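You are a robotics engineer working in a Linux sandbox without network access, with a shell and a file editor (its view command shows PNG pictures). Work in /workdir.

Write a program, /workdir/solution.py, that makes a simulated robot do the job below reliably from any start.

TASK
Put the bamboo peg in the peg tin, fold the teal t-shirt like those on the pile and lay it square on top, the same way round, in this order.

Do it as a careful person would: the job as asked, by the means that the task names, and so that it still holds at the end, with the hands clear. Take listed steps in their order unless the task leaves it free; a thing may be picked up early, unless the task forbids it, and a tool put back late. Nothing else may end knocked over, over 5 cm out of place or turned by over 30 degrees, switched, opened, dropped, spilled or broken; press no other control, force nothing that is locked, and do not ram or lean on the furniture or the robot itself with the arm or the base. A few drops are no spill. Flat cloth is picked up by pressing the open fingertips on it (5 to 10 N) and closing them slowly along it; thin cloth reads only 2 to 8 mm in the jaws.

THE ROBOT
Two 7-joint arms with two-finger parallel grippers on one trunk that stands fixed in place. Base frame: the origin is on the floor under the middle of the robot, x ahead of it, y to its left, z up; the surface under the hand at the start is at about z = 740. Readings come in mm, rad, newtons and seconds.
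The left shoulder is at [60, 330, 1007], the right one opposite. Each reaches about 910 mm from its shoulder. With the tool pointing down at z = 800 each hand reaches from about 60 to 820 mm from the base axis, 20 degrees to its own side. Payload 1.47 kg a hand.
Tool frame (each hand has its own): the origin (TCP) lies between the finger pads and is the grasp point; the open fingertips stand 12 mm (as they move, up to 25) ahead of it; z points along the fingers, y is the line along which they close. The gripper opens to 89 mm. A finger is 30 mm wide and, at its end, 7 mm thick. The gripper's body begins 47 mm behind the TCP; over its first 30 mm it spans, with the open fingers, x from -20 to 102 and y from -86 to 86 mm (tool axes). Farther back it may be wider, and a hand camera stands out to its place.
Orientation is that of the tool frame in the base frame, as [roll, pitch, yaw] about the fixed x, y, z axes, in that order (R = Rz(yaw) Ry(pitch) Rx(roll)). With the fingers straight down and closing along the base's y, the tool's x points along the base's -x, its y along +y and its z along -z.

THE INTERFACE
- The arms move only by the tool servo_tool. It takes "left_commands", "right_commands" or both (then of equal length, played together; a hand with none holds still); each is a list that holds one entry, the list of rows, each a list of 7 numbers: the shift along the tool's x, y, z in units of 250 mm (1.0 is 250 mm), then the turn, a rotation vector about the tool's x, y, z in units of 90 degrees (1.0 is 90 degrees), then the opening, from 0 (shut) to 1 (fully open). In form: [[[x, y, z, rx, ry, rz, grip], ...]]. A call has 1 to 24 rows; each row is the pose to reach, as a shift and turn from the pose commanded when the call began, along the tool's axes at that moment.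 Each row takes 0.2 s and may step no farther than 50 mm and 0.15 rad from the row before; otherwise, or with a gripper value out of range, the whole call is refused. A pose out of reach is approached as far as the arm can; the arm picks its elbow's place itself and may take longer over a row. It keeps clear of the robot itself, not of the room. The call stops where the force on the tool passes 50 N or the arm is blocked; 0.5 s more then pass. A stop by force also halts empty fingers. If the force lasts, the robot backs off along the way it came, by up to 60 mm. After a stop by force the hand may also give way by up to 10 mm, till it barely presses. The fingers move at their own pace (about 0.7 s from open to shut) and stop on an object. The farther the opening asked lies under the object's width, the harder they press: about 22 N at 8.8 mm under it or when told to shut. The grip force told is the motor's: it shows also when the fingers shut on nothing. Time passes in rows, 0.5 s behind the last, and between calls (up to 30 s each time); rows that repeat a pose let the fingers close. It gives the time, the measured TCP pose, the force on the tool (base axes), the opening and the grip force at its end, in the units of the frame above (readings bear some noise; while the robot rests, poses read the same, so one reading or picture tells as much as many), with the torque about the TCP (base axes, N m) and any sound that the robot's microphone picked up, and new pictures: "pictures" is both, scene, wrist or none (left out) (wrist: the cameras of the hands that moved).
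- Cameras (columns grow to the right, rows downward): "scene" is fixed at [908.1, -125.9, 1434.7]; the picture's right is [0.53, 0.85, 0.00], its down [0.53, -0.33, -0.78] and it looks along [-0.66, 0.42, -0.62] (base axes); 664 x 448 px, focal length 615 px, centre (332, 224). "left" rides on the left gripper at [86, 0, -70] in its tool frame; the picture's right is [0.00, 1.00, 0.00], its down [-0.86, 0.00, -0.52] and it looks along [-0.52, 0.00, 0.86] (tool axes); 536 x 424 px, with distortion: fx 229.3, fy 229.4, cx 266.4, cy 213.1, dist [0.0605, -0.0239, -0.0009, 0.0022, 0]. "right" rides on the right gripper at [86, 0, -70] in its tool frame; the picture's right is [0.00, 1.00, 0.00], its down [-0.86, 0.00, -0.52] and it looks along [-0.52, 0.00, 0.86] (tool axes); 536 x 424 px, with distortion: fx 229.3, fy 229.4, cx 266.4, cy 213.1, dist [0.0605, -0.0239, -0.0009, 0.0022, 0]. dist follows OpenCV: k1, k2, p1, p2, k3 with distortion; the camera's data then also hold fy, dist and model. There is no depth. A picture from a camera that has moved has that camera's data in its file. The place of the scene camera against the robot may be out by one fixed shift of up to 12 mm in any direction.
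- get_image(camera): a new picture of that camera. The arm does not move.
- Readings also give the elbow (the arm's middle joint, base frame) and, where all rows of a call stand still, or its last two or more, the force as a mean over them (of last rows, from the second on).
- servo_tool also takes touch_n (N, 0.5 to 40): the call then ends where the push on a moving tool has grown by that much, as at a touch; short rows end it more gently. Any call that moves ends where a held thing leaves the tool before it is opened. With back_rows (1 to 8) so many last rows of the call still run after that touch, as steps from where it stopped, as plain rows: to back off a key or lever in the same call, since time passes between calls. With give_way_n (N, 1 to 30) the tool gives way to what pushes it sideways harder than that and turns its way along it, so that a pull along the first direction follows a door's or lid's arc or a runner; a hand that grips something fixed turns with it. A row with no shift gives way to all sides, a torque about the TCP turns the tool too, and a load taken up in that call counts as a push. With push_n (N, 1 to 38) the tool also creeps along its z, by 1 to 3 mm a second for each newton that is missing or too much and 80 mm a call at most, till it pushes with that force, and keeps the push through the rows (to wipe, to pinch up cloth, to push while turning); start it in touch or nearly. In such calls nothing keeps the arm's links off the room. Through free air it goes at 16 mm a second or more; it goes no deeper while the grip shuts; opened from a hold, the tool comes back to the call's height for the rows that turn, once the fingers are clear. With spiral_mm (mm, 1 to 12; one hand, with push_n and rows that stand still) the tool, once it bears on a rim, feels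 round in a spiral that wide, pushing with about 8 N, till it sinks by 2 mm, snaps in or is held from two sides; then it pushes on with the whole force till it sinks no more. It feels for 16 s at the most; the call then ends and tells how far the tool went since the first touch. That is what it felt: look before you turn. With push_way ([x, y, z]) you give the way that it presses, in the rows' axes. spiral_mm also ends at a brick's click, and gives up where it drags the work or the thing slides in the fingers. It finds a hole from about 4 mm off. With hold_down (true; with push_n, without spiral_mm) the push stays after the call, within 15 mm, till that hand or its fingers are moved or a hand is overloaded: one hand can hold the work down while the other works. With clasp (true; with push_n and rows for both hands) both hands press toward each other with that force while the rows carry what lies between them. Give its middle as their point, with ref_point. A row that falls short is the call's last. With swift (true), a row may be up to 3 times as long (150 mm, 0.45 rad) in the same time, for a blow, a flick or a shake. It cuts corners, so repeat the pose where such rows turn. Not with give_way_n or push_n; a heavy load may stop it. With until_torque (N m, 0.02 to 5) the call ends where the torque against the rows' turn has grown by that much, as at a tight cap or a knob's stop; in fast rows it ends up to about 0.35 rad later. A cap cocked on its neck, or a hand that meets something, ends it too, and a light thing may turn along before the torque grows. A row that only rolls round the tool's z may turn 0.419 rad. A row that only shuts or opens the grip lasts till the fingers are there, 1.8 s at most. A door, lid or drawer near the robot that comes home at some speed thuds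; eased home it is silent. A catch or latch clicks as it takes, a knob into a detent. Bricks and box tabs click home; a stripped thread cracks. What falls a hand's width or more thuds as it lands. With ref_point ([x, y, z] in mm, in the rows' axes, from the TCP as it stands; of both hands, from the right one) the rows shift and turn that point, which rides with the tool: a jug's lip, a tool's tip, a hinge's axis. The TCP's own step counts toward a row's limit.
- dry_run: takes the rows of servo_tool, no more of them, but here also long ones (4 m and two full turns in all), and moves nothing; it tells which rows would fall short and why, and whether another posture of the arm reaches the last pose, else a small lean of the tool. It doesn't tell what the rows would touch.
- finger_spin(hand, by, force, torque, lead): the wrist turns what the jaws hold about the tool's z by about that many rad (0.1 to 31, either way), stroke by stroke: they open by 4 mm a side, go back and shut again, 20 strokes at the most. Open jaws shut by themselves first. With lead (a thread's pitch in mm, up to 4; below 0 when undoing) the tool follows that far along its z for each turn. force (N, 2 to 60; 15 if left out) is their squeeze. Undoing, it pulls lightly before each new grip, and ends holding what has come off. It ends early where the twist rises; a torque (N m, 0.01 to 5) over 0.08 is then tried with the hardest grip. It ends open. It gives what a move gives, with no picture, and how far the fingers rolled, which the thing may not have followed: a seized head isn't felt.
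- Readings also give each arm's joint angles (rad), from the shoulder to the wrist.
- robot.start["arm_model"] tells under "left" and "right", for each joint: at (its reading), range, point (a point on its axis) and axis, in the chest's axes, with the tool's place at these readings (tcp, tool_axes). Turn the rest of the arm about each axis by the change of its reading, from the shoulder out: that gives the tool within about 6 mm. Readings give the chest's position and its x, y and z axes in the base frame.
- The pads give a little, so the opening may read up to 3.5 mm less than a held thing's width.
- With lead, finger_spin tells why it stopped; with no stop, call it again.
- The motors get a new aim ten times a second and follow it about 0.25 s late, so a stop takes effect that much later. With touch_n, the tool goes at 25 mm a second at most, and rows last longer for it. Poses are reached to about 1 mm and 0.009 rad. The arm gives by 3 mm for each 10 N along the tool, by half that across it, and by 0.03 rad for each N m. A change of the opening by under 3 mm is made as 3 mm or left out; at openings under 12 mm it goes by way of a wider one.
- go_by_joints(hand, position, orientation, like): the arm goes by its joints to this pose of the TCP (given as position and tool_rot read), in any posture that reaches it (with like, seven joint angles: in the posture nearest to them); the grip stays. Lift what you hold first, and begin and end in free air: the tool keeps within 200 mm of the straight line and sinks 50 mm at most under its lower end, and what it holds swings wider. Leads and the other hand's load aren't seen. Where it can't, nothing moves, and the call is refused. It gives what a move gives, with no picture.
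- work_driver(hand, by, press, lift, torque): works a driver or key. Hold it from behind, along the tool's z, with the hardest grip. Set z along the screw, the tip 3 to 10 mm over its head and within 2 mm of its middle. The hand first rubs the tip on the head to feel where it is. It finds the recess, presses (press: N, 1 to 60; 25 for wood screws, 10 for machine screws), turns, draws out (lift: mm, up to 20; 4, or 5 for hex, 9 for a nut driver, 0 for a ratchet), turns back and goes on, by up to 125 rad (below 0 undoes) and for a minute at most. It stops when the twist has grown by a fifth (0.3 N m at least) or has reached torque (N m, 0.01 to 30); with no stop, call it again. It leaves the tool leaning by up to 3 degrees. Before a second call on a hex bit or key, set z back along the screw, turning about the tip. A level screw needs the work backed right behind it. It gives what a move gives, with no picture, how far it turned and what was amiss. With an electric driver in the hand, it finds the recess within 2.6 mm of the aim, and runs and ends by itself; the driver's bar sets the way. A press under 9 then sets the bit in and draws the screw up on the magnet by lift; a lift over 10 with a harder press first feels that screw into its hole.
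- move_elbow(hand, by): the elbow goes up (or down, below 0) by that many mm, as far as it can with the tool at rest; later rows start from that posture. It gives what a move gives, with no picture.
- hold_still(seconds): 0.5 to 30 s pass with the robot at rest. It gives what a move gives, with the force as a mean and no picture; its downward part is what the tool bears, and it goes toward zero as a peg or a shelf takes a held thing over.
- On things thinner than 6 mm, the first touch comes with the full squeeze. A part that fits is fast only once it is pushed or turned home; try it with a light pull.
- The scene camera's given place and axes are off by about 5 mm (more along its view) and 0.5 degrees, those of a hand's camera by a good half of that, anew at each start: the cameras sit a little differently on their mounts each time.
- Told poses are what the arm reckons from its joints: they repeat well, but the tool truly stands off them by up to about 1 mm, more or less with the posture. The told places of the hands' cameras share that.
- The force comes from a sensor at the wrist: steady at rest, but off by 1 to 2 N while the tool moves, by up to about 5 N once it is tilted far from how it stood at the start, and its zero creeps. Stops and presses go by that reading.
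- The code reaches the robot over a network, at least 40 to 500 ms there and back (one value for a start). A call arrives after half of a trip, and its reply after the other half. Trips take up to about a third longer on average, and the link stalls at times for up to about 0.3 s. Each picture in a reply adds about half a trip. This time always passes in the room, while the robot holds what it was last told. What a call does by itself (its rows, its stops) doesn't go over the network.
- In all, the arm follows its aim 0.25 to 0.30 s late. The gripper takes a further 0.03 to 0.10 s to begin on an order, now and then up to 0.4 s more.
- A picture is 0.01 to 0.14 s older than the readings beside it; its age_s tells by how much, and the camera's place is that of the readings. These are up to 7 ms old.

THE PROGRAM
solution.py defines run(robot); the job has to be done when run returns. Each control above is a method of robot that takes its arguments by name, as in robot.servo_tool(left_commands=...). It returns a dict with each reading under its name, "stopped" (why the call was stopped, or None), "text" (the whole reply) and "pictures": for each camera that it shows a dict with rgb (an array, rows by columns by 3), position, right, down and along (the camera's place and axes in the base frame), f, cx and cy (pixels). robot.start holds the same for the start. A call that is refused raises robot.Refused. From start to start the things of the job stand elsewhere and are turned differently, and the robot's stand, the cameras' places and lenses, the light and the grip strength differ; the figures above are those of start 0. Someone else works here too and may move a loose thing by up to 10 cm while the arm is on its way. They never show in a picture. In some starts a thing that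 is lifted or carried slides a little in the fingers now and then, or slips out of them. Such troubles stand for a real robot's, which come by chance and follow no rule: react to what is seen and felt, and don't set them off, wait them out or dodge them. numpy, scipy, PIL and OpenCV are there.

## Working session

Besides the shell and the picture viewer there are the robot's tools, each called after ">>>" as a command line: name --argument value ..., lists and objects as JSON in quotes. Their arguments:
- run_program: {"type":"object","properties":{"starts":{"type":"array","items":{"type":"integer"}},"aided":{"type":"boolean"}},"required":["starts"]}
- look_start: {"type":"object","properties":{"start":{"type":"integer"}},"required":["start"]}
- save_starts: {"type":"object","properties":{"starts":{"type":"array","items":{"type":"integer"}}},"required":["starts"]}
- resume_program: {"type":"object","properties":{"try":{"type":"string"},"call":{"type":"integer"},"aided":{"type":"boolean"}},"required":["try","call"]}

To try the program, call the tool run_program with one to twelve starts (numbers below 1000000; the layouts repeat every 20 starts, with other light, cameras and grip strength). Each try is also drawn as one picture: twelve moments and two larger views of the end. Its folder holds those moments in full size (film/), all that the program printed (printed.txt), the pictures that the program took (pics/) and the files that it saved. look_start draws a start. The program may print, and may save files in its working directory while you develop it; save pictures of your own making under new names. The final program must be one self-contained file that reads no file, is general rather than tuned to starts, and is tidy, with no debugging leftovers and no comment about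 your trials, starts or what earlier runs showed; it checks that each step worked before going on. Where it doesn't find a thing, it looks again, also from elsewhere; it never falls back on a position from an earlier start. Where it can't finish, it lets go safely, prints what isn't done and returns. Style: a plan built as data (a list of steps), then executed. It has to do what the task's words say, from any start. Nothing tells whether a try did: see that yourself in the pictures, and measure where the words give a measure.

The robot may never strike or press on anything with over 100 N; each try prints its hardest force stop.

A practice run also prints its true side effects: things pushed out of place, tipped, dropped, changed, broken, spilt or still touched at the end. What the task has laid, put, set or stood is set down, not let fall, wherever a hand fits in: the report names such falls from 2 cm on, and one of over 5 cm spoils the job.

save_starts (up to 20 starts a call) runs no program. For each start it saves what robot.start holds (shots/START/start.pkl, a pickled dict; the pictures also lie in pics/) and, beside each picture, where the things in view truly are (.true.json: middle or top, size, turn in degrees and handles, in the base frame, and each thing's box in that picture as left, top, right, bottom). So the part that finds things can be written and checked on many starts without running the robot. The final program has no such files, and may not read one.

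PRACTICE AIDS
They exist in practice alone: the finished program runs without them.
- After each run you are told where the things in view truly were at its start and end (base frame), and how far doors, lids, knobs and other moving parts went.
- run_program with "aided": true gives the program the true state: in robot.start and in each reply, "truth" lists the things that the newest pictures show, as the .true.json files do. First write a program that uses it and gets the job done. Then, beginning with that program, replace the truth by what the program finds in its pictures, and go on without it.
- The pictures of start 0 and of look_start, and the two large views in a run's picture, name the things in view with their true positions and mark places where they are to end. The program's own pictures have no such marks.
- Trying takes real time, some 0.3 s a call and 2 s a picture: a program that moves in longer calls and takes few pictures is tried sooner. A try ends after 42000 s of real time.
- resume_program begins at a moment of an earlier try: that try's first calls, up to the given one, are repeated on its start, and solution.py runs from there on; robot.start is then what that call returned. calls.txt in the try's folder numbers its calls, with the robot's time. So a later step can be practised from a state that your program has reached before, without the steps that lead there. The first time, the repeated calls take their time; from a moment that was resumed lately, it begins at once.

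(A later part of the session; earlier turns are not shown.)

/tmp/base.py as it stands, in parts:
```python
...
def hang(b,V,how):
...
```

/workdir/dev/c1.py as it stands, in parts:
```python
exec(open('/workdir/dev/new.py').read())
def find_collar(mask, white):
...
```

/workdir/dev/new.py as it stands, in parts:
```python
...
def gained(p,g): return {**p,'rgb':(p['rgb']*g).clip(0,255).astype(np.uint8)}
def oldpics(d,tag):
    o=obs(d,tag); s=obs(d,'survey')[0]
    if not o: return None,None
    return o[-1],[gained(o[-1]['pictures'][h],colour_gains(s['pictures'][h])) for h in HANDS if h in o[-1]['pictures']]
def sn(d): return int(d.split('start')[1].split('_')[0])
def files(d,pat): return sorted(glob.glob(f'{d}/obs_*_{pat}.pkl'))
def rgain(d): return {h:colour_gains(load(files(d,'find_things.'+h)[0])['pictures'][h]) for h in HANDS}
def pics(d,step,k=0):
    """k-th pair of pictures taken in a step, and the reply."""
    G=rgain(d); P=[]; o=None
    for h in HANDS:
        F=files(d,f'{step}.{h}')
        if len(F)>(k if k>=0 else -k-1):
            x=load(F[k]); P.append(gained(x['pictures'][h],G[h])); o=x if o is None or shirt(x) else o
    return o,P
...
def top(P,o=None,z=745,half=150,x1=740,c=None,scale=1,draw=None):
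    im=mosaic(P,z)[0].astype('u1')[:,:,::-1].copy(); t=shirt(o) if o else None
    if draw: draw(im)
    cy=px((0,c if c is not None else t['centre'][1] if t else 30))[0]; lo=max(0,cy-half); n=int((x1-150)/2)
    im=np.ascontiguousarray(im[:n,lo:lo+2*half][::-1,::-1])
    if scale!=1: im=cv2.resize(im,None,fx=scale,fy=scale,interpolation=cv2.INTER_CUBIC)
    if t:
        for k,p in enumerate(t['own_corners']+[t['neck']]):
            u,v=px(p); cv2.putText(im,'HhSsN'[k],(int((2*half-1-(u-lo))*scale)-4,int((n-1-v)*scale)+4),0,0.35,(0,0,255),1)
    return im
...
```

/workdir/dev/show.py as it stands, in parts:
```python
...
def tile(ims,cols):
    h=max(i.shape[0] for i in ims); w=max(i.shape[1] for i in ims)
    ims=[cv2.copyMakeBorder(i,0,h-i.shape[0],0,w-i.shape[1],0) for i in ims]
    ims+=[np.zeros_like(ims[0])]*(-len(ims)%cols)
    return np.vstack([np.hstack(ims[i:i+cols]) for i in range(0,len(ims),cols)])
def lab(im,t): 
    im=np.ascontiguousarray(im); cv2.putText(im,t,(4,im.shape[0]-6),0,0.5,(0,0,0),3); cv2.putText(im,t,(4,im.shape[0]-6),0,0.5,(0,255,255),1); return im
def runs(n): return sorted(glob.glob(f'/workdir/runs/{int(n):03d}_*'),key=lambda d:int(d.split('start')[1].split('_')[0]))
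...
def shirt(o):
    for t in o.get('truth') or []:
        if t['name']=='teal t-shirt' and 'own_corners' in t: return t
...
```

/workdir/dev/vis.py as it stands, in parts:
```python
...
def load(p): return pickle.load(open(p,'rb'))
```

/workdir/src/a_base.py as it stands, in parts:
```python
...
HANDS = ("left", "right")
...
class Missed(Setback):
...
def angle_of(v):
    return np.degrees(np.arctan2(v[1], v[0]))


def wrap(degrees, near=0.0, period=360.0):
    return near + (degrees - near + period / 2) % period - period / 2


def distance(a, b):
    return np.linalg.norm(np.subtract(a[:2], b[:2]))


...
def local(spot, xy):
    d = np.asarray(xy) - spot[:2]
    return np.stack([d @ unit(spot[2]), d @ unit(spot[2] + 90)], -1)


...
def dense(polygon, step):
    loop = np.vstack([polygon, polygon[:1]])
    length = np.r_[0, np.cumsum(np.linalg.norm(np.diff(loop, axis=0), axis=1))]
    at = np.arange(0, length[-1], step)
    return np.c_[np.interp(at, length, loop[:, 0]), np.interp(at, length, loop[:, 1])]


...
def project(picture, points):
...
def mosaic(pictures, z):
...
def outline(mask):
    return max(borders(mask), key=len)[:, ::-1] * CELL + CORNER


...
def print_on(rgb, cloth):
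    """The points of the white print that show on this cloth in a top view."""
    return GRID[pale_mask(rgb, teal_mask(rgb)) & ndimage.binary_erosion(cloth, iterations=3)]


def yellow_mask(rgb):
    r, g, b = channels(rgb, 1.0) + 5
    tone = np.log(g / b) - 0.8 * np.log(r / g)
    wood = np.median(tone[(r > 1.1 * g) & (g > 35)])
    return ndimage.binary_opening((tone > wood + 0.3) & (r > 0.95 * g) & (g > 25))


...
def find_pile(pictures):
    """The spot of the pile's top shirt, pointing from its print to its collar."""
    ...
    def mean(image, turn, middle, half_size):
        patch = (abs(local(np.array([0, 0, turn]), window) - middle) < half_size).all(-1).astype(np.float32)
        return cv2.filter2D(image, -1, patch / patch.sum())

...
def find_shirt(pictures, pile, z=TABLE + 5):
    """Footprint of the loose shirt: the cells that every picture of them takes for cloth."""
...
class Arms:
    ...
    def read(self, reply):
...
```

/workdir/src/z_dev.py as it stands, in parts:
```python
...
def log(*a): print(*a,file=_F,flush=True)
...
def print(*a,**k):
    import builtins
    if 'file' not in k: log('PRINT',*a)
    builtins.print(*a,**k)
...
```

```bash
cd /workdir; cat > dev/hang.py <<'EOF'
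exec(open('/workdir/dev/new.py').read())
import pickle
S=[]
for n in (15,17,18):
  for d in runs(n):
    F=files(d,'catch_hanging_corner.left'); g=rgain(d)['left']
    for i in range(0,len(F)-2,3):
        O=[load(f) for f in F[i:i+3]]; t=[shirt(o) for o in O if shirt(o)]
        if not t: continue
        C=np.array(t[-1]['own_corners']+[t[-1]['neck']])
        S.append(dict(n=sn(d),i=i//3,o=int(os.path.basename(F[i+2])[4:7]),P=[gained(o['pictures']['left'],g) for o in O],C=C))
pickle.dump(S,open('/tmp/hang.pkl','wb')); print(len(S))
top=np.array([430,-10,1470.])
ims=[]
for s in S:
    if (s['n'],s['i']) in ((717,0),(410,0),(403,0),(709,3),(717,1),(608,0)):
        for p in s['P']:
            im=np.clip(p['rgb'][:,:,::-1]*1.6,0,255).astype('u1').copy(); u,v=project(p,s['C']); c=int(np.mean(project(p,[[430,-10,1020]])[0]))
            im=cv2.resize(im,None,fx=1.5,fy=1.5,interpolation=cv2.INTER_CUBIC)
            for j in(0,3): cv2.putText(im,'HhSs'[j],(int(u[j]*1.5)-4,int(v[j]*1.5)+4),0,0.45,(0,0,255),1)
            lo=int(np.clip(c*1.5-150,0,504)); ims.append(lab(np.ascontiguousarray(im[90:390,lo:lo+300][::-1,::-1]),f"{s['n']} {s['i']}"))
cv2.imwrite('v/a.jpg',tile(ims,6))
EOF
python3 dev/hang.py
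python3 - <<'EOF'
exec(open('/workdir/dev/new.py').read())
import re
def notches(mask):
    edge, found = dense(outline(mask), 2.0), []
    hull = np.sort(cv2.convexHull(edge.astype(np.float32), returnPoints=False)[:, 0])
    for first, last in zip(hull, np.roll(hull, -1)):
        loop, count = np.roll(edge, -first, axis=0), (last - first) % len(edge)
        chord = loop[count] - loop[0]
        spot = np.r_[loop[0] + chord / 2, angle_of(chord) + 90]
        spot[2] += 180 * (local(spot, edge.mean(0))[0] < 0)
        depth = local(spot, loop[:count + 1])[:, 0].max()
        if 50 < np.linalg.norm(chord) < 260 and depth > 4: found.append((spot,depth,np.linalg.norm(chord)))
    return found
for n,ks in {700:(1,2),702:(2,),709:(3,),715:(3,4),717:(2,3,5),718:(1,),724:(1,2)}.items():
    d=f'runs/018_start{n}'; L=open(d+'/log.txt').read(); G=rgain(d)
    sp=np.array(re.findall(r'spot \[([^\]]*)\] tin[^\n]*\n\d+ \[spread',L)[0].split(),float)
    pile=find_pile([gained(load(files(d,'find_things.'+h)[0])['pictures'][h],G[h]) for h in HANDS])
    for k in ks:
        o,P=pics(d,'find_shoulders',k); m=find_shirt(P,pile); rgb=mosaic(P,745)[0]; N=local(sp,shirt(o)['neck'][:2])
        print(n,k,'white',len(print_on(rgb,m)),'sun',(yellow_mask(rgb)&ndimage.binary_erosion(m,iterations=3)).sum(),'N',N.round(),*[f"({local(sp,x[:2])[0]:.0f},{local(sp,x[:2])[1]:.0f},{wrap(x[2]-sp[2],180):.0f} d{dp:.0f} c{c:.0f})" for x,dp,c in notches(m) if distance(local(sp,x[:2]),N)<90])
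EOF
```

```text
128
700 1 white 362 sun 111 N [103. 112.] (109,116,234 d7 c103)
700 2 white 561 sun 108 N [174.  76.] (180,82,228 d10 c105)
702 2 white 578 sun 123 N [160.  95.] (169,102,223 d11 c96)
709 3 white 0 sun 0 N [156.  86.] (166,93,224 d12 c98)
715 3 white 601 sun 97 N [137.  73.] (141,77,226 d11 c100)
715 4 white 696 sun 102 N [162. 102.] (167,105,227 d11 c101)
717 2 white 0 sun 0 N [166. 102.] (168,104,227 d11 c104)
717 3 white 0 sun 0 N [ 90. 111.] (91,114,235 d11 c101)
717 5 white 0 sun 0 N [ 168. -190.] (174,-190,144 d9 c100)
718 1 white 57 sun 93 N [ 175. -150.] (179,-152,153 d11 c104)
724 1 white 0 sun 0 N [160.  57.] (168,62,215 d10 c99)
724 2 white 0 sun 0 N [130. 109.] (87,155,233 d23 c225)
```

View /workdir/v/a.jpg

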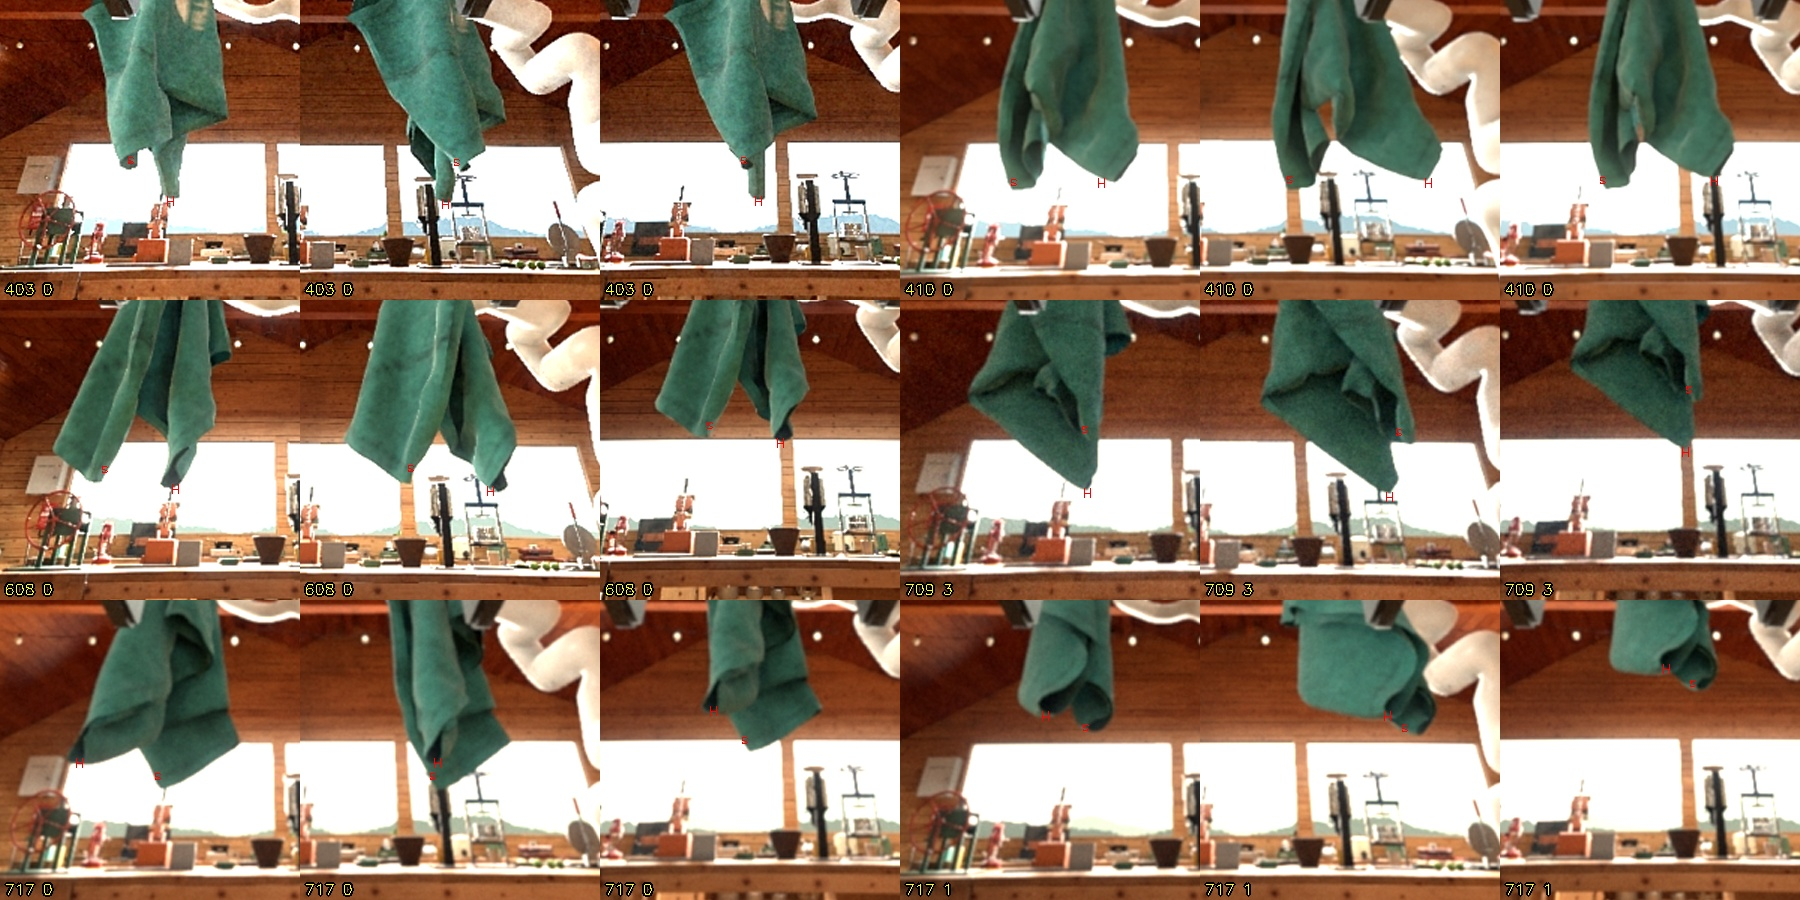

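```bash
cd /workdir; wc -l src/*.py; cat src/a_base.py
```

```text
   601 src/a_base.py
   504 src/b_steps.py
  1087 src/sol009.py
    26 src/t_dry.py
     9 src/v009.py
     9 src/v014.py
    14 src/v016.py
    36 src/v017.py
    20 src/v018.py
    75 src/z_dev.py
  2381 total
"""Put the peg in its tin, then open out the teal t-shirt, fold it and lay it on the pile.

Lengths are in mm and angles in degrees. A spot is (x, y, angle) on the table; a point in a
spot's own axes is (s, t), with s along its angle and t to the left of that. The shirt's spot
lies at the top of its collar and points to the hem. A pose of a hand is (x, y, z, yaw,
lean x, lean y, opening): where the shut fingertips are, and how far they point off the vertical.
"""
import itertools
from collections import namedtuple
from contextlib import suppress

import cv2
import numpy as np
from scipy import ndimage, optimize
from scipy.spatial.transform import Rotation

TABLE = 740.0
PEG, TIN, PILE, BOARD = (80, 17, 16), (124, 89, 40), (224, 182, 20), (260, 210, 9)
PILE_TOP = TABLE + 51
PACKET_WIDTH = 186.0

HEM = 428.0
HALF_SHIRT = np.array([(13, 0), (0, 52), (28, 110), (60, 165), (112, 205), (170, 192), (195, 152),
                       (HEM, 155), (HEM, 0)])
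SHIRT = np.vstack([HALF_SHIRT, HALF_SHIRT[-2:0:-1] * [1, -1]])
# The shirt laid down by a cuff and the opposite hem corner, from the middle of that diagonal.
DIAGONAL = np.array([(-45, -275), (110, -290), (175, -230), (235, -135), (270, 85), (180, 115),
                     (150, 85), (10, 200), (20, 250), (-10, 265), (-35, 235), (-50, 100)])

HANDS = ("left", "right")
SIDE = {"left": 1, "right": -1}
SHOULDER = {hand: np.array([60.0, 330.0 * SIDE[hand], 1007.0]) for hand in HANDS}
TIP, WRIST, FULL_OPENING = 24.5, 235.0, 89.0
FINGERS_DOWN = np.diag([-1.0, 1.0, -1.0])
CLEAR_ROWS = 238  # the fingers show below this row of a hand's picture

CELL, CORNER = 2.0, np.array([150.0, -700.0])
GRID = np.dstack(np.meshgrid(np.arange(CORNER[0], 900, CELL), np.arange(CORNER[1], 640, CELL),
                             indexing="ij"))

Notch = namedtuple("Notch", "spot sides")


class Setback(Exception):
    """A step has not worked."""


class Missed(Setback):
    """A grip came up empty, with nothing else disturbed."""


# ---------------------------------------------------------------- plane geometry

def unit(degrees):
    return np.array([np.cos(np.radians(degrees)), np.sin(np.radians(degrees))])


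def angle_of(v):
    return np.degrees(np.arctan2(v[1], v[0]))


def wrap(degrees, near=0.0, period=360.0):
    return near + (degrees - near + period / 2) % period - period / 2


def distance(a, b):
    return np.linalg.norm(np.subtract(a[:2], b[:2]))


def place(spot, st):
    st = np.asarray(st, float)
    return spot[:2] + st[..., :1] * unit(spot[2]) + st[..., 1:] * unit(spot[2] + 90)


def local(spot, xy):
    d = np.asarray(xy) - spot[:2]
    return np.stack([d @ unit(spot[2]), d @ unit(spot[2] + 90)], -1)


def rectangle(spot, size, grow=0.0):
    return place(spot, np.array([(1, 1), (1, -1), (-1, -1), (-1, 1)]) * (np.array(size[:2]) / 2 + grow))


def gap(spot, size, xy):
    """How far the points lie outside a rectangle (below zero: inside it)."""
    out = np.abs(local(spot, xy)) - np.array(size[:2]) / 2
    return np.linalg.norm(np.maximum(out, 0), axis=-1) + np.minimum(out.max(-1), 0)


def dense(polygon, step):
    loop = np.vstack([polygon, polygon[:1]])
    length = np.r_[0, np.cumsum(np.linalg.norm(np.diff(loop, axis=0), axis=1))]
    at = np.arange(0, length[-1], step)
    return np.c_[np.interp(at, length, loop[:, 0]), np.interp(at, length, loop[:, 1])]


def farthest(points, direction):
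    """Middle of the points that lie farthest in a direction."""
    if not len(points):
        raise Setback("the shirt does not lie as it should")
    reach = points @ direction
    return points[reach > reach.max() - 4].mean(0)


def simplex_search(cost, start, steps, **options):
    options["initial_simplex"] = np.vstack([start, start + np.diag(steps)])
    found = optimize.minimize(cost, start, method="Nelder-Mead", options=dict(xatol=0.3, **options))
    return found.fun, found.x


# ---------------------------------------------------------------- cameras and top views

def project(picture, points):
    d = np.asarray(points, float) - picture["position"]
    depth = d @ picture["along"]
    x, y = (d @ picture[axis] / np.maximum(depth, 1) for axis in ("right", "down"))
    k1, k2, p1, p2, k3 = picture["dist"]
    r2 = x * x + y * y
    scale = 1 + r2 * (k1 + r2 * (k2 + r2 * k3))
    u = picture["f"] * (x * scale + 2 * p1 * x * y + p2 * (r2 + 2 * x * x)) + picture["cx"]
    v = picture["fy"] * (y * scale + p1 * (r2 + 2 * y * y) + 2 * p2 * x * y) + picture["cy"]
    ahead = (depth > 1) & (r2 < 3)
    return np.where(ahead, u, -1e4), np.where(ahead, v, -1e4)


def rays(picture, pixels):
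    lens = np.array([[picture["f"], 0, picture["cx"]], [0, picture["fy"], picture["cy"]], [0, 0, 1]])
    flat = cv2.undistortPoints(np.asarray(pixels, float).reshape(-1, 1, 2), lens,
                               np.asarray(picture["dist"], float))[:, 0]
    d = flat[:, :1] * picture["right"] + flat[:, 1:] * picture["down"] + picture["along"]
    return d / np.linalg.norm(d, axis=1, keepdims=True)


def crossing(origins, directions):
    """The largest miss of some rays from the point nearest to them all, and that point."""
    across = [np.eye(3) - np.outer(d, d) for d in directions]
    point = np.linalg.lstsq(sum(across), sum(a @ o for a, o in zip(across, origins)), rcond=None)[0]
    return max(np.linalg.norm(a @ (point - o)) for a, o in zip(across, origins)), point


def from_above(picture, image, z):
    """An image of that picture laid on the grid at height z, and the cells that it shows."""
    u, v = project(picture, np.dstack([GRID, np.full(GRID.shape[:2], z)]))
    shown = (u > 1) & (u < image.shape[1] - 2) & (v > 1) & (v < CLEAR_ROWS)
    return cv2.remap(image, u.astype("f4"), v.astype("f4"), cv2.INTER_LINEAR), shown


def mosaic(pictures, z):
    rgb, least = np.zeros(GRID.shape[:2] + (3,), np.float32), np.full(GRID.shape[:2], np.inf)
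    for picture in pictures:
        top, shown = from_above(picture, picture["rgb"], z)
        slant = np.linalg.norm(GRID - picture["position"][:2], axis=-1)
        better = shown & (slant < least)
        rgb[better], least[better] = top[better], slant[better]
    return rgb, np.isfinite(least)


def colour_gains(picture):
    """Gains that give the table's wood one standard colour, whatever the camera's cast."""
    top, shown = from_above(picture, picture["rgb"], TABLE)
    colours = top[shown & (GRID[..., 0] > 250)].astype(float)
    return np.array([165, 117, 75]) / np.median(colours[colours[:, 0] > 1.1 * colours[:, 1]], axis=0)


def channels(rgb, blur):
    return np.moveaxis(cv2.GaussianBlur(rgb.astype(np.float32), (0, 0), blur), -1, 0)


def cells_in(polygon):
    corners = np.round((polygon - CORNER)[:, ::-1] / CELL * 8).astype(np.int32)
    return cv2.fillPoly(np.zeros(GRID.shape[:2], np.uint8), [corners], 1, shift=3) > 0


def blobs(mask, least_area):
    labels, _ = ndimage.label(mask)
    areas = np.bincount(labels.ravel()) * CELL ** 2
    return [labels == i for i in np.nonzero(areas > least_area)[0] if i]


def borders(mask):
    found = cv2.findContours(mask.astype(np.uint8), cv2.RETR_EXTERNAL, cv2.CHAIN_APPROX_NONE)[0]
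    return [ndimage.gaussian_filter1d(b[:, 0].astype(float), 1.1, axis=0, mode="wrap") for b in found]


def outline(mask):
    return max(borders(mask), key=len)[:, ::-1] * CELL + CORNER


# ---------------------------------------------------------------- finding things

def tealness(rgb):
    r, g, b = channels(rgb, 0.8)
    return (np.minimum(g, 1.2 * b) - r) / (r + g + b + 60)


def teal_mask(rgb):
    teal = tealness(rgb)
    labels, _ = ndimage.label(teal > 0.02)
    cores = np.unique(labels[ndimage.binary_erosion(teal > 0.10)])
    return np.isin(labels, cores[cores > 0]) & ndimage.binary_dilation(teal > 0.05, iterations=2)


def pale_mask(rgb, teal):
    r, _, b = np.moveaxis(rgb.astype(np.float32), -1, 0)
    return (b > 0.72 * r) & (r > 1.6 * np.median(r[teal])) & ~teal


def cloth_mask(rgb):
    """Teal cloth together with the print on it."""
    teal = teal_mask(rgb)
    if not teal.any():
        return teal
    printed = pale_mask(rgb, teal) & ndimage.binary_closing(teal, iterations=10)
    return ndimage.binary_opening(ndimage.binary_fill_holes(teal | printed))


def print_on(rgb, cloth):
    """The points of the white print that show on this cloth in a top view."""
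    return GRID[pale_mask(rgb, teal_mask(rgb)) & ndimage.binary_erosion(cloth, iterations=3)]


def yellow_mask(rgb):
    r, g, b = channels(rgb, 1.0) + 5
    tone = np.log(g / b) - 0.8 * np.log(r / g)
    wood = np.median(tone[(r > 1.1 * g) & (g > 35)])
    return ndimage.binary_opening((tone > wood + 0.3) & (r > 0.95 * g) & (g > 25))


def bounding_box(mask):
    middle, size, turn = cv2.minAreaRect(GRID[mask].astype(np.float32))
    return np.array([*middle, turn + 90 * (size[1] > size[0])])


def nearest_view(pictures, spot):
    return min(pictures, key=lambda p: distance(p["position"] + 300 * p["along"], spot))


def fit_box(picture, mask, spot, size, base=TABLE):
    """The share of a blob that an upright box misses where it covers it best, and that spot."""
    def filled(points, shift=0):
        blank = np.zeros((CLEAR_ROWS, mask.shape[1]), np.uint8)
        return cv2.fillConvexPoly(blank, cv2.convexHull(points), 1, shift=shift) > 0

    def shadow(at):
        u, v = project(picture, [(*xy, z) for xy in rectangle(at, size) for z in (base, base + size[2])])
        return filled(np.round(np.c_[u, v] * 8).astype(np.int32), 3)

    labels, _ = ndimage.label(mask[:CLEAR_ROWS])
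    under = labels[shadow(spot) & (labels > 0)]
    if not len(under):
        return 1.0, spot
    blob = filled(cv2.findNonZero((labels == np.bincount(under).argmax()).astype(np.uint8)))
    for step in (10, 3):
        miss, spot = simplex_search(lambda at: (shadow(at) ^ blob).sum() / blob.sum(), spot, [step] * 3, fatol=1e-3)
    return miss, spot


def best_fit(fits):
    miss, spot = min(fits, key=lambda fit: fit[0], default=(1.0, None))
    return np.array([*spot[:2], wrap(spot[2])]) if miss < 0.22 else None


def find_tin(pictures):
    fits = []
    for blob in blobs(yellow_mask(mosaic(pictures, TABLE + 25)[0]), 3000):
        spot = bounding_box(blob)
        picture = nearest_view(pictures, spot)
        fits += [fit_box(picture, yellow_mask(picture["rgb"]), spot + [0, 0, turn], TIN) for turn in (0, 90)]
    return best_fit(fits)


def find_pile(pictures):
    """The spot of the pile's top shirt, pointing from its print to its collar."""
    rgb, fits = mosaic(pictures, PILE_TOP - 3)[0], []
    for blob in blobs(cloth_mask(rgb), 25000):
        spot, white = bounding_box(blob), print_on(rgb, blob)
        if len(white) * CELL ** 2 > 1000:
            spot[2] = max(spot[2] + 90 * np.arange(4), key=lambda a: unit(a) @ (spot[:2] - white.mean(0)))
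            picture = nearest_view(pictures, spot)
            fits.append(fit_box(picture, cloth_mask(picture["rgb"]), spot, PILE, PILE_TOP - 25))
    return best_fit(fits)


def find_peg(pictures, tin=None):
    """The spot of the bar of the peg's size that is darkest against all around it, anywhere or in the tin."""
    rgb, shown = mosaic(pictures, TABLE + 12)
    hidden = ~shown | (tealness(rgb) > 0.04) | (GRID[..., 0] < 195)
    elsewhere = tin is not None and gap(tin, TIN, GRID) > -25
    light = np.where(hidden, 0, np.log(rgb[..., 0] + 12)).astype(np.float32)
    window = np.moveaxis(np.mgrid[-28:29, -28:29] * CELL, 0, -1)

    def mean(image, turn, middle, half_size):
        patch = (abs(local(np.array([0, 0, turn]), window) - middle) < half_size).all(-1).astype(np.float32)
        return cv2.filter2D(image, -1, patch / patch.sum())

    found = []
    for turn in range(0, 180, 10):
        bar = np.max([mean(light, turn, (s, 0), (7, 6)) for s in (-30, -15, 15, 30)], axis=0)
        around = np.min([mean(light, turn, (s, t), (18, 3)) for s in (-20, 20) for t in (-18, 18)]
                        + [mean(light, turn, (s, 0), (3, 7)) for s in (-49, 49)], axis=0)
        covered = mean(hidden.astype(np.float32), turn, (0, 0), (40, 8)) > 0.01
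        contrast = np.where(covered | elsewhere, 0, around - bar)
        cell = np.unravel_index(contrast.argmax(), contrast.shape)
        found.append((contrast[cell], (around[cell] + bar[cell]) / 2, np.array([*GRID[cell], turn])))
    contrast, threshold, spot = max(found, key=lambda f: f[0])
    if contrast < (0.15 if tin is None else 0.1):
        return None
    points = GRID[cells_in(rectangle(spot, PEG, 7)) & (light < threshold)]
    axis = np.linalg.eigh(np.cov(points.T))[1][:, 1]
    along = (points - points.mean(0)) @ axis
    return np.array([*(points.mean(0) + axis * (along.min() + along.max()) / 2), angle_of(axis)])


def find_shirt(pictures, pile, z=TABLE + 5):
    """Footprint of the loose shirt: the cells that every picture of them takes for cloth."""
    cloth, shown_once = ~cells_in(rectangle(pile, PILE, 14)), False
    for picture in pictures:
        top, shown = from_above(picture, cloth_mask(picture["rgb"][:CLEAR_ROWS + 4]).astype(np.float32), z)
        cloth, shown_once = cloth & ((top > 0.5) | ~shown), shown_once | shown
    return max(blobs(ndimage.binary_opening(cloth & shown_once, iterations=2), 4000), key=np.sum, default=None)


def loose_ends(mask):
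    """Tips of a footprint, each with the way into the cloth; the most prominent comes first."""
    edge, span = dense(outline(mask), 3.0), 12
    inward = ndimage.uniform_filter1d(edge, 2 * span + 1, axis=0, mode="wrap") - edge
    sharpness = np.linalg.norm(inward, axis=1)
    inward /= sharpness[:, None] + 1e-6
    convex = ndimage.map_coordinates(mask, ((edge + 8 * inward - CORNER) / CELL).T, order=0)
    peaks = sharpness == ndimage.maximum_filter1d(sharpness, span + 1, mode="wrap")
    offset = edge - GRID[mask].mean(0)
    merit = np.linalg.norm(offset, axis=1) + 4 * sharpness - 0.2 * offset[:, 1]
    return [(edge[i], inward[i]) for i in np.argsort(-merit) if convex[i] and peaks[i] and sharpness[i] > 5]


def hanging_tips(picture, top):
    """Rays to the downward tips of the cloth that hangs from a point, the lowest first."""
    r, g, b = channels(picture["rgb"][:CLEAR_ROWS + 12], 0.8)
    labels, _ = ndimage.label(ndimage.binary_opening((g > r + 1) & (g > 0.92 * b) & (r < 140)))
    from_the_top = labels[-3][labels[-3] > 0]
    normal, tips = np.r_[top[:2] - picture["position"][:2], 0], []
    for border in borders(np.isin(labels, from_the_top)):
        d = rays(picture, border)
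        points = picture["position"] + d * (normal @ normal / (d @ normal))[:, None]
        z = points[:, 2]
        lowest = (z == ndimage.minimum_filter1d(z, 31, mode="wrap")) & (border[:, 1] < CLEAR_ROWS + 6)
        if len(border) > 40:
            tips += [(z[i], d[i]) for i in np.nonzero(lowest)[0]
                     if z[i] > top[2] - 560 and distance(points[i], top) < 190]
    return [d for _, d in sorted(tips, key=lambda tip: tip[0])[:5]]


def find_hanging_corner(pictures, top):
    """The lowest tip that all pictures agree on; of two about as low, the one nearer to the robot."""
    origins = [picture["position"] for picture in pictures]
    matches = [crossing(origins, match) for match in itertools.product(*(hanging_tips(p, top) for p in pictures))]
    found = [(miss, tip) for miss, tip in matches if miss < 9 and distance(tip, top) < 140]
    return min(found, key=lambda f: f[1] @ [0.3, 0, 1] + 2 * f[0], default=(0, None))[1]


def find_collar(mask, expected):
    """The notch of the collar's size that a footprint has about at this spot, with the outline on both its sides."""
    edge, found = dense(outline(mask), 2.0), []
    hull = np.sort(cv2.convexHull(edge.astype(np.float32), returnPoints=False)[:, 0])
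    for first, last in zip(hull, np.roll(hull, -1)):
        loop, count = np.roll(edge, -first, axis=0), (last - first) % len(edge)
        chord = loop[count] - loop[0]
        spot = np.r_[loop[0] + chord / 2, wrap(angle_of(chord) + 90, expected[2], 180)]
        depth = local(spot, loop[:count + 1])[:, 0].max()
        if 60 < np.linalg.norm(chord) < 130 and depth > 5 and abs(spot[2] - expected[2]) < 25:
            found.append(Notch(spot, sorted([loop[::-1], loop[count:]], key=lambda side: local(spot, side[0])[1])))
    near = [notch for notch in found if distance(notch.spot, expected) < 45]
    return min(near, key=lambda notch: distance(notch.spot, expected), default=None)


def fold_edge(picture, spot, s, side):
    """How far from the middle line the cloth ends on one side, just beyond this value of s."""
    st = np.dstack(np.meshgrid(s + np.arange(5, 60, 5), side * np.arange(170), indexing="ij"))
    u, v = project(picture, np.dstack([place(spot, st), np.full(st.shape[:2], TABLE + 10)]))
    cloth = ndimage.map_coordinates(ndimage.binary_opening(teal_mask(picture["rgb"]), iterations=2), [v, u], order=0)
    return np.median((cloth * abs(st[..., 1])).max(1))


def side_edges(st, rows):
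    """The right and left edges of a footprint, given in a spot's axes, at these values of s."""
    bands = [st[abs(st[:, 0] - s) < 5, 1] for s in rows]
    if not all(map(len, bands)):
        raise Setback("the shirt is not as long as it should be")
    return np.array([(band.min(), band.max()) for band in bands]).T


def as_wide_as_the_pile(right, left):
    """Whether two edges lie the right way apart, with nothing sticking out of either."""
    bulge = max(edge.max() - np.percentile(edge, 70) for edge in (-right, left))
    return abs(np.median(left - right) - PACKET_WIDTH) < 24 and bulge < 16


def aligned(spot, points, rows, t):
    """The spot moved onto the straight line through (rows, t), at the near end of the points."""
    slope, offset = np.polyfit(rows, t, 1)
    line = np.r_[place(spot, (0, offset)), spot[2] + np.degrees(np.arctan(slope))]
    return np.r_[place(line, (local(line, points)[:, 0].min(), 0)), line[2]]


# ---------------------------------------------------------------- moving the arms

def pose(xy, z, yaw, lean=(0, 0), opening=0.0):
    return np.array([*xy[:2], z, yaw, *lean, opening], float)


def changed(q, shift=(0, 0), rise=0.0, z=None, yaw=None, lean=None, opening=None):
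    return pose(q[:2] + shift, (q[2] if z is None else z) + rise, q[3] if yaw is None else yaw,
                q[4:6] if lean is None else lean, q[6] if opening is None else opening)


def leaning(lean):
    return Rotation.from_rotvec([lean[1], -lean[0], 0], degrees=True).as_matrix()


def tool_frame(q):
    axes = leaning(q[4:6]) @ Rotation.from_euler("z", q[3], degrees=True).as_matrix() @ FINGERS_DOWN
    return q[:3] - TIP * axes[:, 2], axes


def bearing(hand, xy):
    return angle_of(np.asarray(xy[:2]) - SHOULDER[hand][:2])


def easy_yaw(hand, xy, yaw, period=180.0):
    """Of the yaws that come to the same, the one that turns the last joint least."""
    return wrap(yaw, bearing(hand, xy) - 180, period)


def within_reach(hand, q):
    """The pose, leant as far as it takes to keep the wrist at a workable distance from the shoulder."""
    outward = unit(bearing(hand, q))
    for _ in range(75):
        reach = np.linalg.norm(q[:3] - WRIST * tool_frame(q)[1][:, 2] - SHOULDER[hand])
        if 280 <= reach <= 678:
            break
        q = changed(q, lean=q[4:6] + outward * np.sign(reach - 500))
    return q


def tip_shortfall(opening):
    """How much less far the fingertips reach at this opening than when they are shut."""
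    return TIP - np.interp(opening * FULL_OPENING, [0, 22, 44, 67, 89], [24.5, 25.3, 23.7, 19.5, 12.2])


class Arms:
    """Both arms, moved along lists of poses, and their cameras."""

    def __init__(self, robot):
        self.robot, self.gains = robot, {}
        self.pose = {hand: pose((0, 0), 0, -180, opening=1.0) for hand in HANDS}
        self.read(robot.start)

    def read(self, reply):
        self.reply = reply
        for hand, last in self.pose.items():
            tcp, axes = self.tool(hand)
            fingers = axes[:, 2]
            lean = unit(angle_of(fingers)) * np.degrees(np.arccos(np.clip(-fingers[2], -1, 1)))
            yaw = wrap(angle_of((leaning(lean).T @ axes @ FINGERS_DOWN)[:, 0]), last[3])
            tips = tcp + TIP * fingers
            self.pose[hand] = pose(tips, tips[2], yaw, lean, last[6])

    def tool(self, hand):
        return (np.array(self.reply[hand + "_position"], float),
                Rotation.from_euler("xyz", self.reply[hand + "_tool_rot"]).as_matrix())

    def width(self, hand):
        return self.reply[hand + "_grip_width"]

    def holds(self, hand):
        return self.pose[hand][6] == 0 and self.width(hand) > 0.8

    def picture(self, hand):
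        picture = self.robot.get_image(camera=hand)["pictures"][hand]
        if hand not in self.gains:
            self.gains[hand] = colour_gains(picture)
        return {**picture, "rgb": (picture["rgb"] * self.gains[hand]).clip(0, 255).astype(np.uint8)}

    def rows_to(self, goals, step):
        """Steps from where the hands are through the goals, each short enough for one row."""
        def short(a, b):
            (p, axes), (p2, axes2) = tool_frame(a), tool_frame(b)
            return (np.linalg.norm(p2 - p) <= step and abs(b - a)[3:6].max() < 12
                    and np.trace(axes.T @ axes2) > 1 + 2 * unit(8)[0])

        rows, at = [], self.pose
        for goal in goals:
            for count in itertools.count(1):
                lines = {hand: np.linspace(at[hand], goal[hand], count + 1) for hand in goal}
                if all(short(a, b) for line in lines.values() for a, b in zip(line, line[1:])):
                    break
            rows += [{hand: changed(lines[hand][i + 1], opening=goal[hand][6]) for hand in goal} for i in range(count)]
            at = goal
        return rows

    def play(self, rows, options):
        for hand in rows[0]:
            tcp, axes = self.tool(hand)
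            commands = []
            for row in rows:
                p, turned = tool_frame(row[hand])
                turn = Rotation.from_matrix(axes.T @ turned).as_rotvec(degrees=True)
                commands.append(np.r_[axes.T @ (p - tcp) / 250, turn / 90, row[hand][6]].tolist())
            options = {**options, hand + "_commands": [commands]}
        reply = self.robot.servo_tool(**options)
        self.pose.update(rows[-1])
        self.read(reply)

    def move(self, ways, step=48.0, **options):
        """Take the hands together through their lists of poses; False if a touch has ended that."""
        ways = {hand: [within_reach(hand, q) for q in way] for hand, way in ways.items()}
        goals = [{hand: way[min(i, len(way) - 1)] for hand, way in ways.items()}
                 for i in range(max(map(len, ways.values())))]
        for _ in range(8):
            rows = self.rows_to(goals, step)
            self.play(rows[:24], options)
            if self.reply["stopped"] and "touch_n" in options:
                return False
            if self.reply["stopped"]:
                raise Setback(self.reply["stopped"])
            short = any(np.linalg.norm((self.pose[hand] - q)[:3]) > 15 for hand, q in rows[:24][-1].items())
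            goals = rows[:24][-1:] * int(short) + rows[24:]
            if not goals:
                return True
        raise Setback("an arm cannot get there")

    def by_joints(self, hand, q):
        """Go to a pose in free air so as to arrive with the elbow up."""
        tcp, axes = tool_frame(q)
        towards = bearing(hand, q)
        like = np.radians([-SIDE[hand] * towards, 5, 0, 100, 0, 75, SIDE[hand] * (q[3] + 180 - towards)])
        reply = self.robot.go_by_joints(hand=hand, position=tcp.tolist(), like=like.tolist(),
                                        orientation=Rotation.from_matrix(axes).as_euler("xyz").tolist())
        self.pose[hand] = changed(q, opening=self.pose[hand][6])
        self.read(reply)

    def hover(self, places, z):
        """Hold hands over these places, fingers down and cameras ahead."""
        goals = {hand: within_reach(hand, pose(xy, z, -180, opening=float(not self.holds(hand))))
                 for hand, xy in places.items()}
        try:
            self.move({hand: [changed(self.pose[hand], z=max(self.pose[hand][2], 860)), q] for hand, q in goals.items()})
        except Setback:
            pass
        for hand, q in goals.items():
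            if np.linalg.norm((self.pose[hand] - q)[:4]) > 20 or abs(self.reply[hand + "_joint angles"][2]) > 0.8:
                self.by_joints(hand, q)

    def look(self, places, z=1190.0):
        self.hover(places, z)
        return [self.picture(hand) for hand in places]

    def feel_down(self, goals, force):
        """Lower the hands gently; gives how far above their goals a touch has stopped them."""
        if self.move({hand: [q] for hand, q in goals.items()}, step=12, touch_n=force):
            return 0.0
        return min(self.pose[hand][2] - q[2] for hand, q in goals.items())

    def pinch(self, grips):
        """Press the open fingertips on cloth and close them along it.

        For each hand: its open pose at the table, and the way to the finger that is to stay put.
        """
        self.move({hand: [changed(self.pose[hand], z=max(self.pose[hand][2], 860), opening=q[6]),
                          changed(q, z=850), changed(q, rise=62)] for hand, (q, _) in grips.items()})
        if self.feel_down({hand: changed(q, rise=6) for hand, (q, _) in grips.items()}, 10) > 14:
            raise Setback("something is in the way of the fingers")
        ways = {}
        for hand, (q, anchor) in grips.items():
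            travel = np.asarray(anchor, float) * q[6] * 42
            q = changed(q, z=max(q[2], self.pose[hand][2] - 9))
            ways[hand] = [changed(q, rise=-tip_shortfall(q[6]))] * 2
            ways[hand] += [changed(q, travel * (1 - left), -tip_shortfall(q[6] * left), opening=q[6] * max(left - 0.25, 0))
                           for left in (1, 0.75, 0.5, 0.25, 0, 0)]
        self.move(ways)
        if not all(map(self.holds, grips)):
            self.release({hand: (0, 0) for hand in HANDS if self.pose[hand][6] == 0})
            raise Missed("the fingers have shut on nothing")

    def carry(self, ways, step=48.0):
        """Move hands that hold something, and make sure that they still do."""
        self.move(ways, step)
        if not all(map(self.holds, ways)):
            raise Setback("it has slipped from the fingers")

    def follow(self, stations, step=48.0):
        """Carry with both hands through stations, each of which gives a pose for either hand."""
        self.carry({hand: [station[hand] for station in stations] for hand in HANDS}, step)

    def release(self, sweeps, opening=0.4, climb=0.0):
        """Open the fingers while they sweep aside, which lays the held edge flat, and rise."""
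        self.move({hand: [changed(self.pose[hand], np.multiply(sweep, share), rise + climb * share, opening=opening)
                          for share, rise in ((0.15, 0), (0.3, 0), (0.6, 1), (0.9, 8), (1, 40), (1, 80))]
                   for hand, sweep in sweeps.items()})
```

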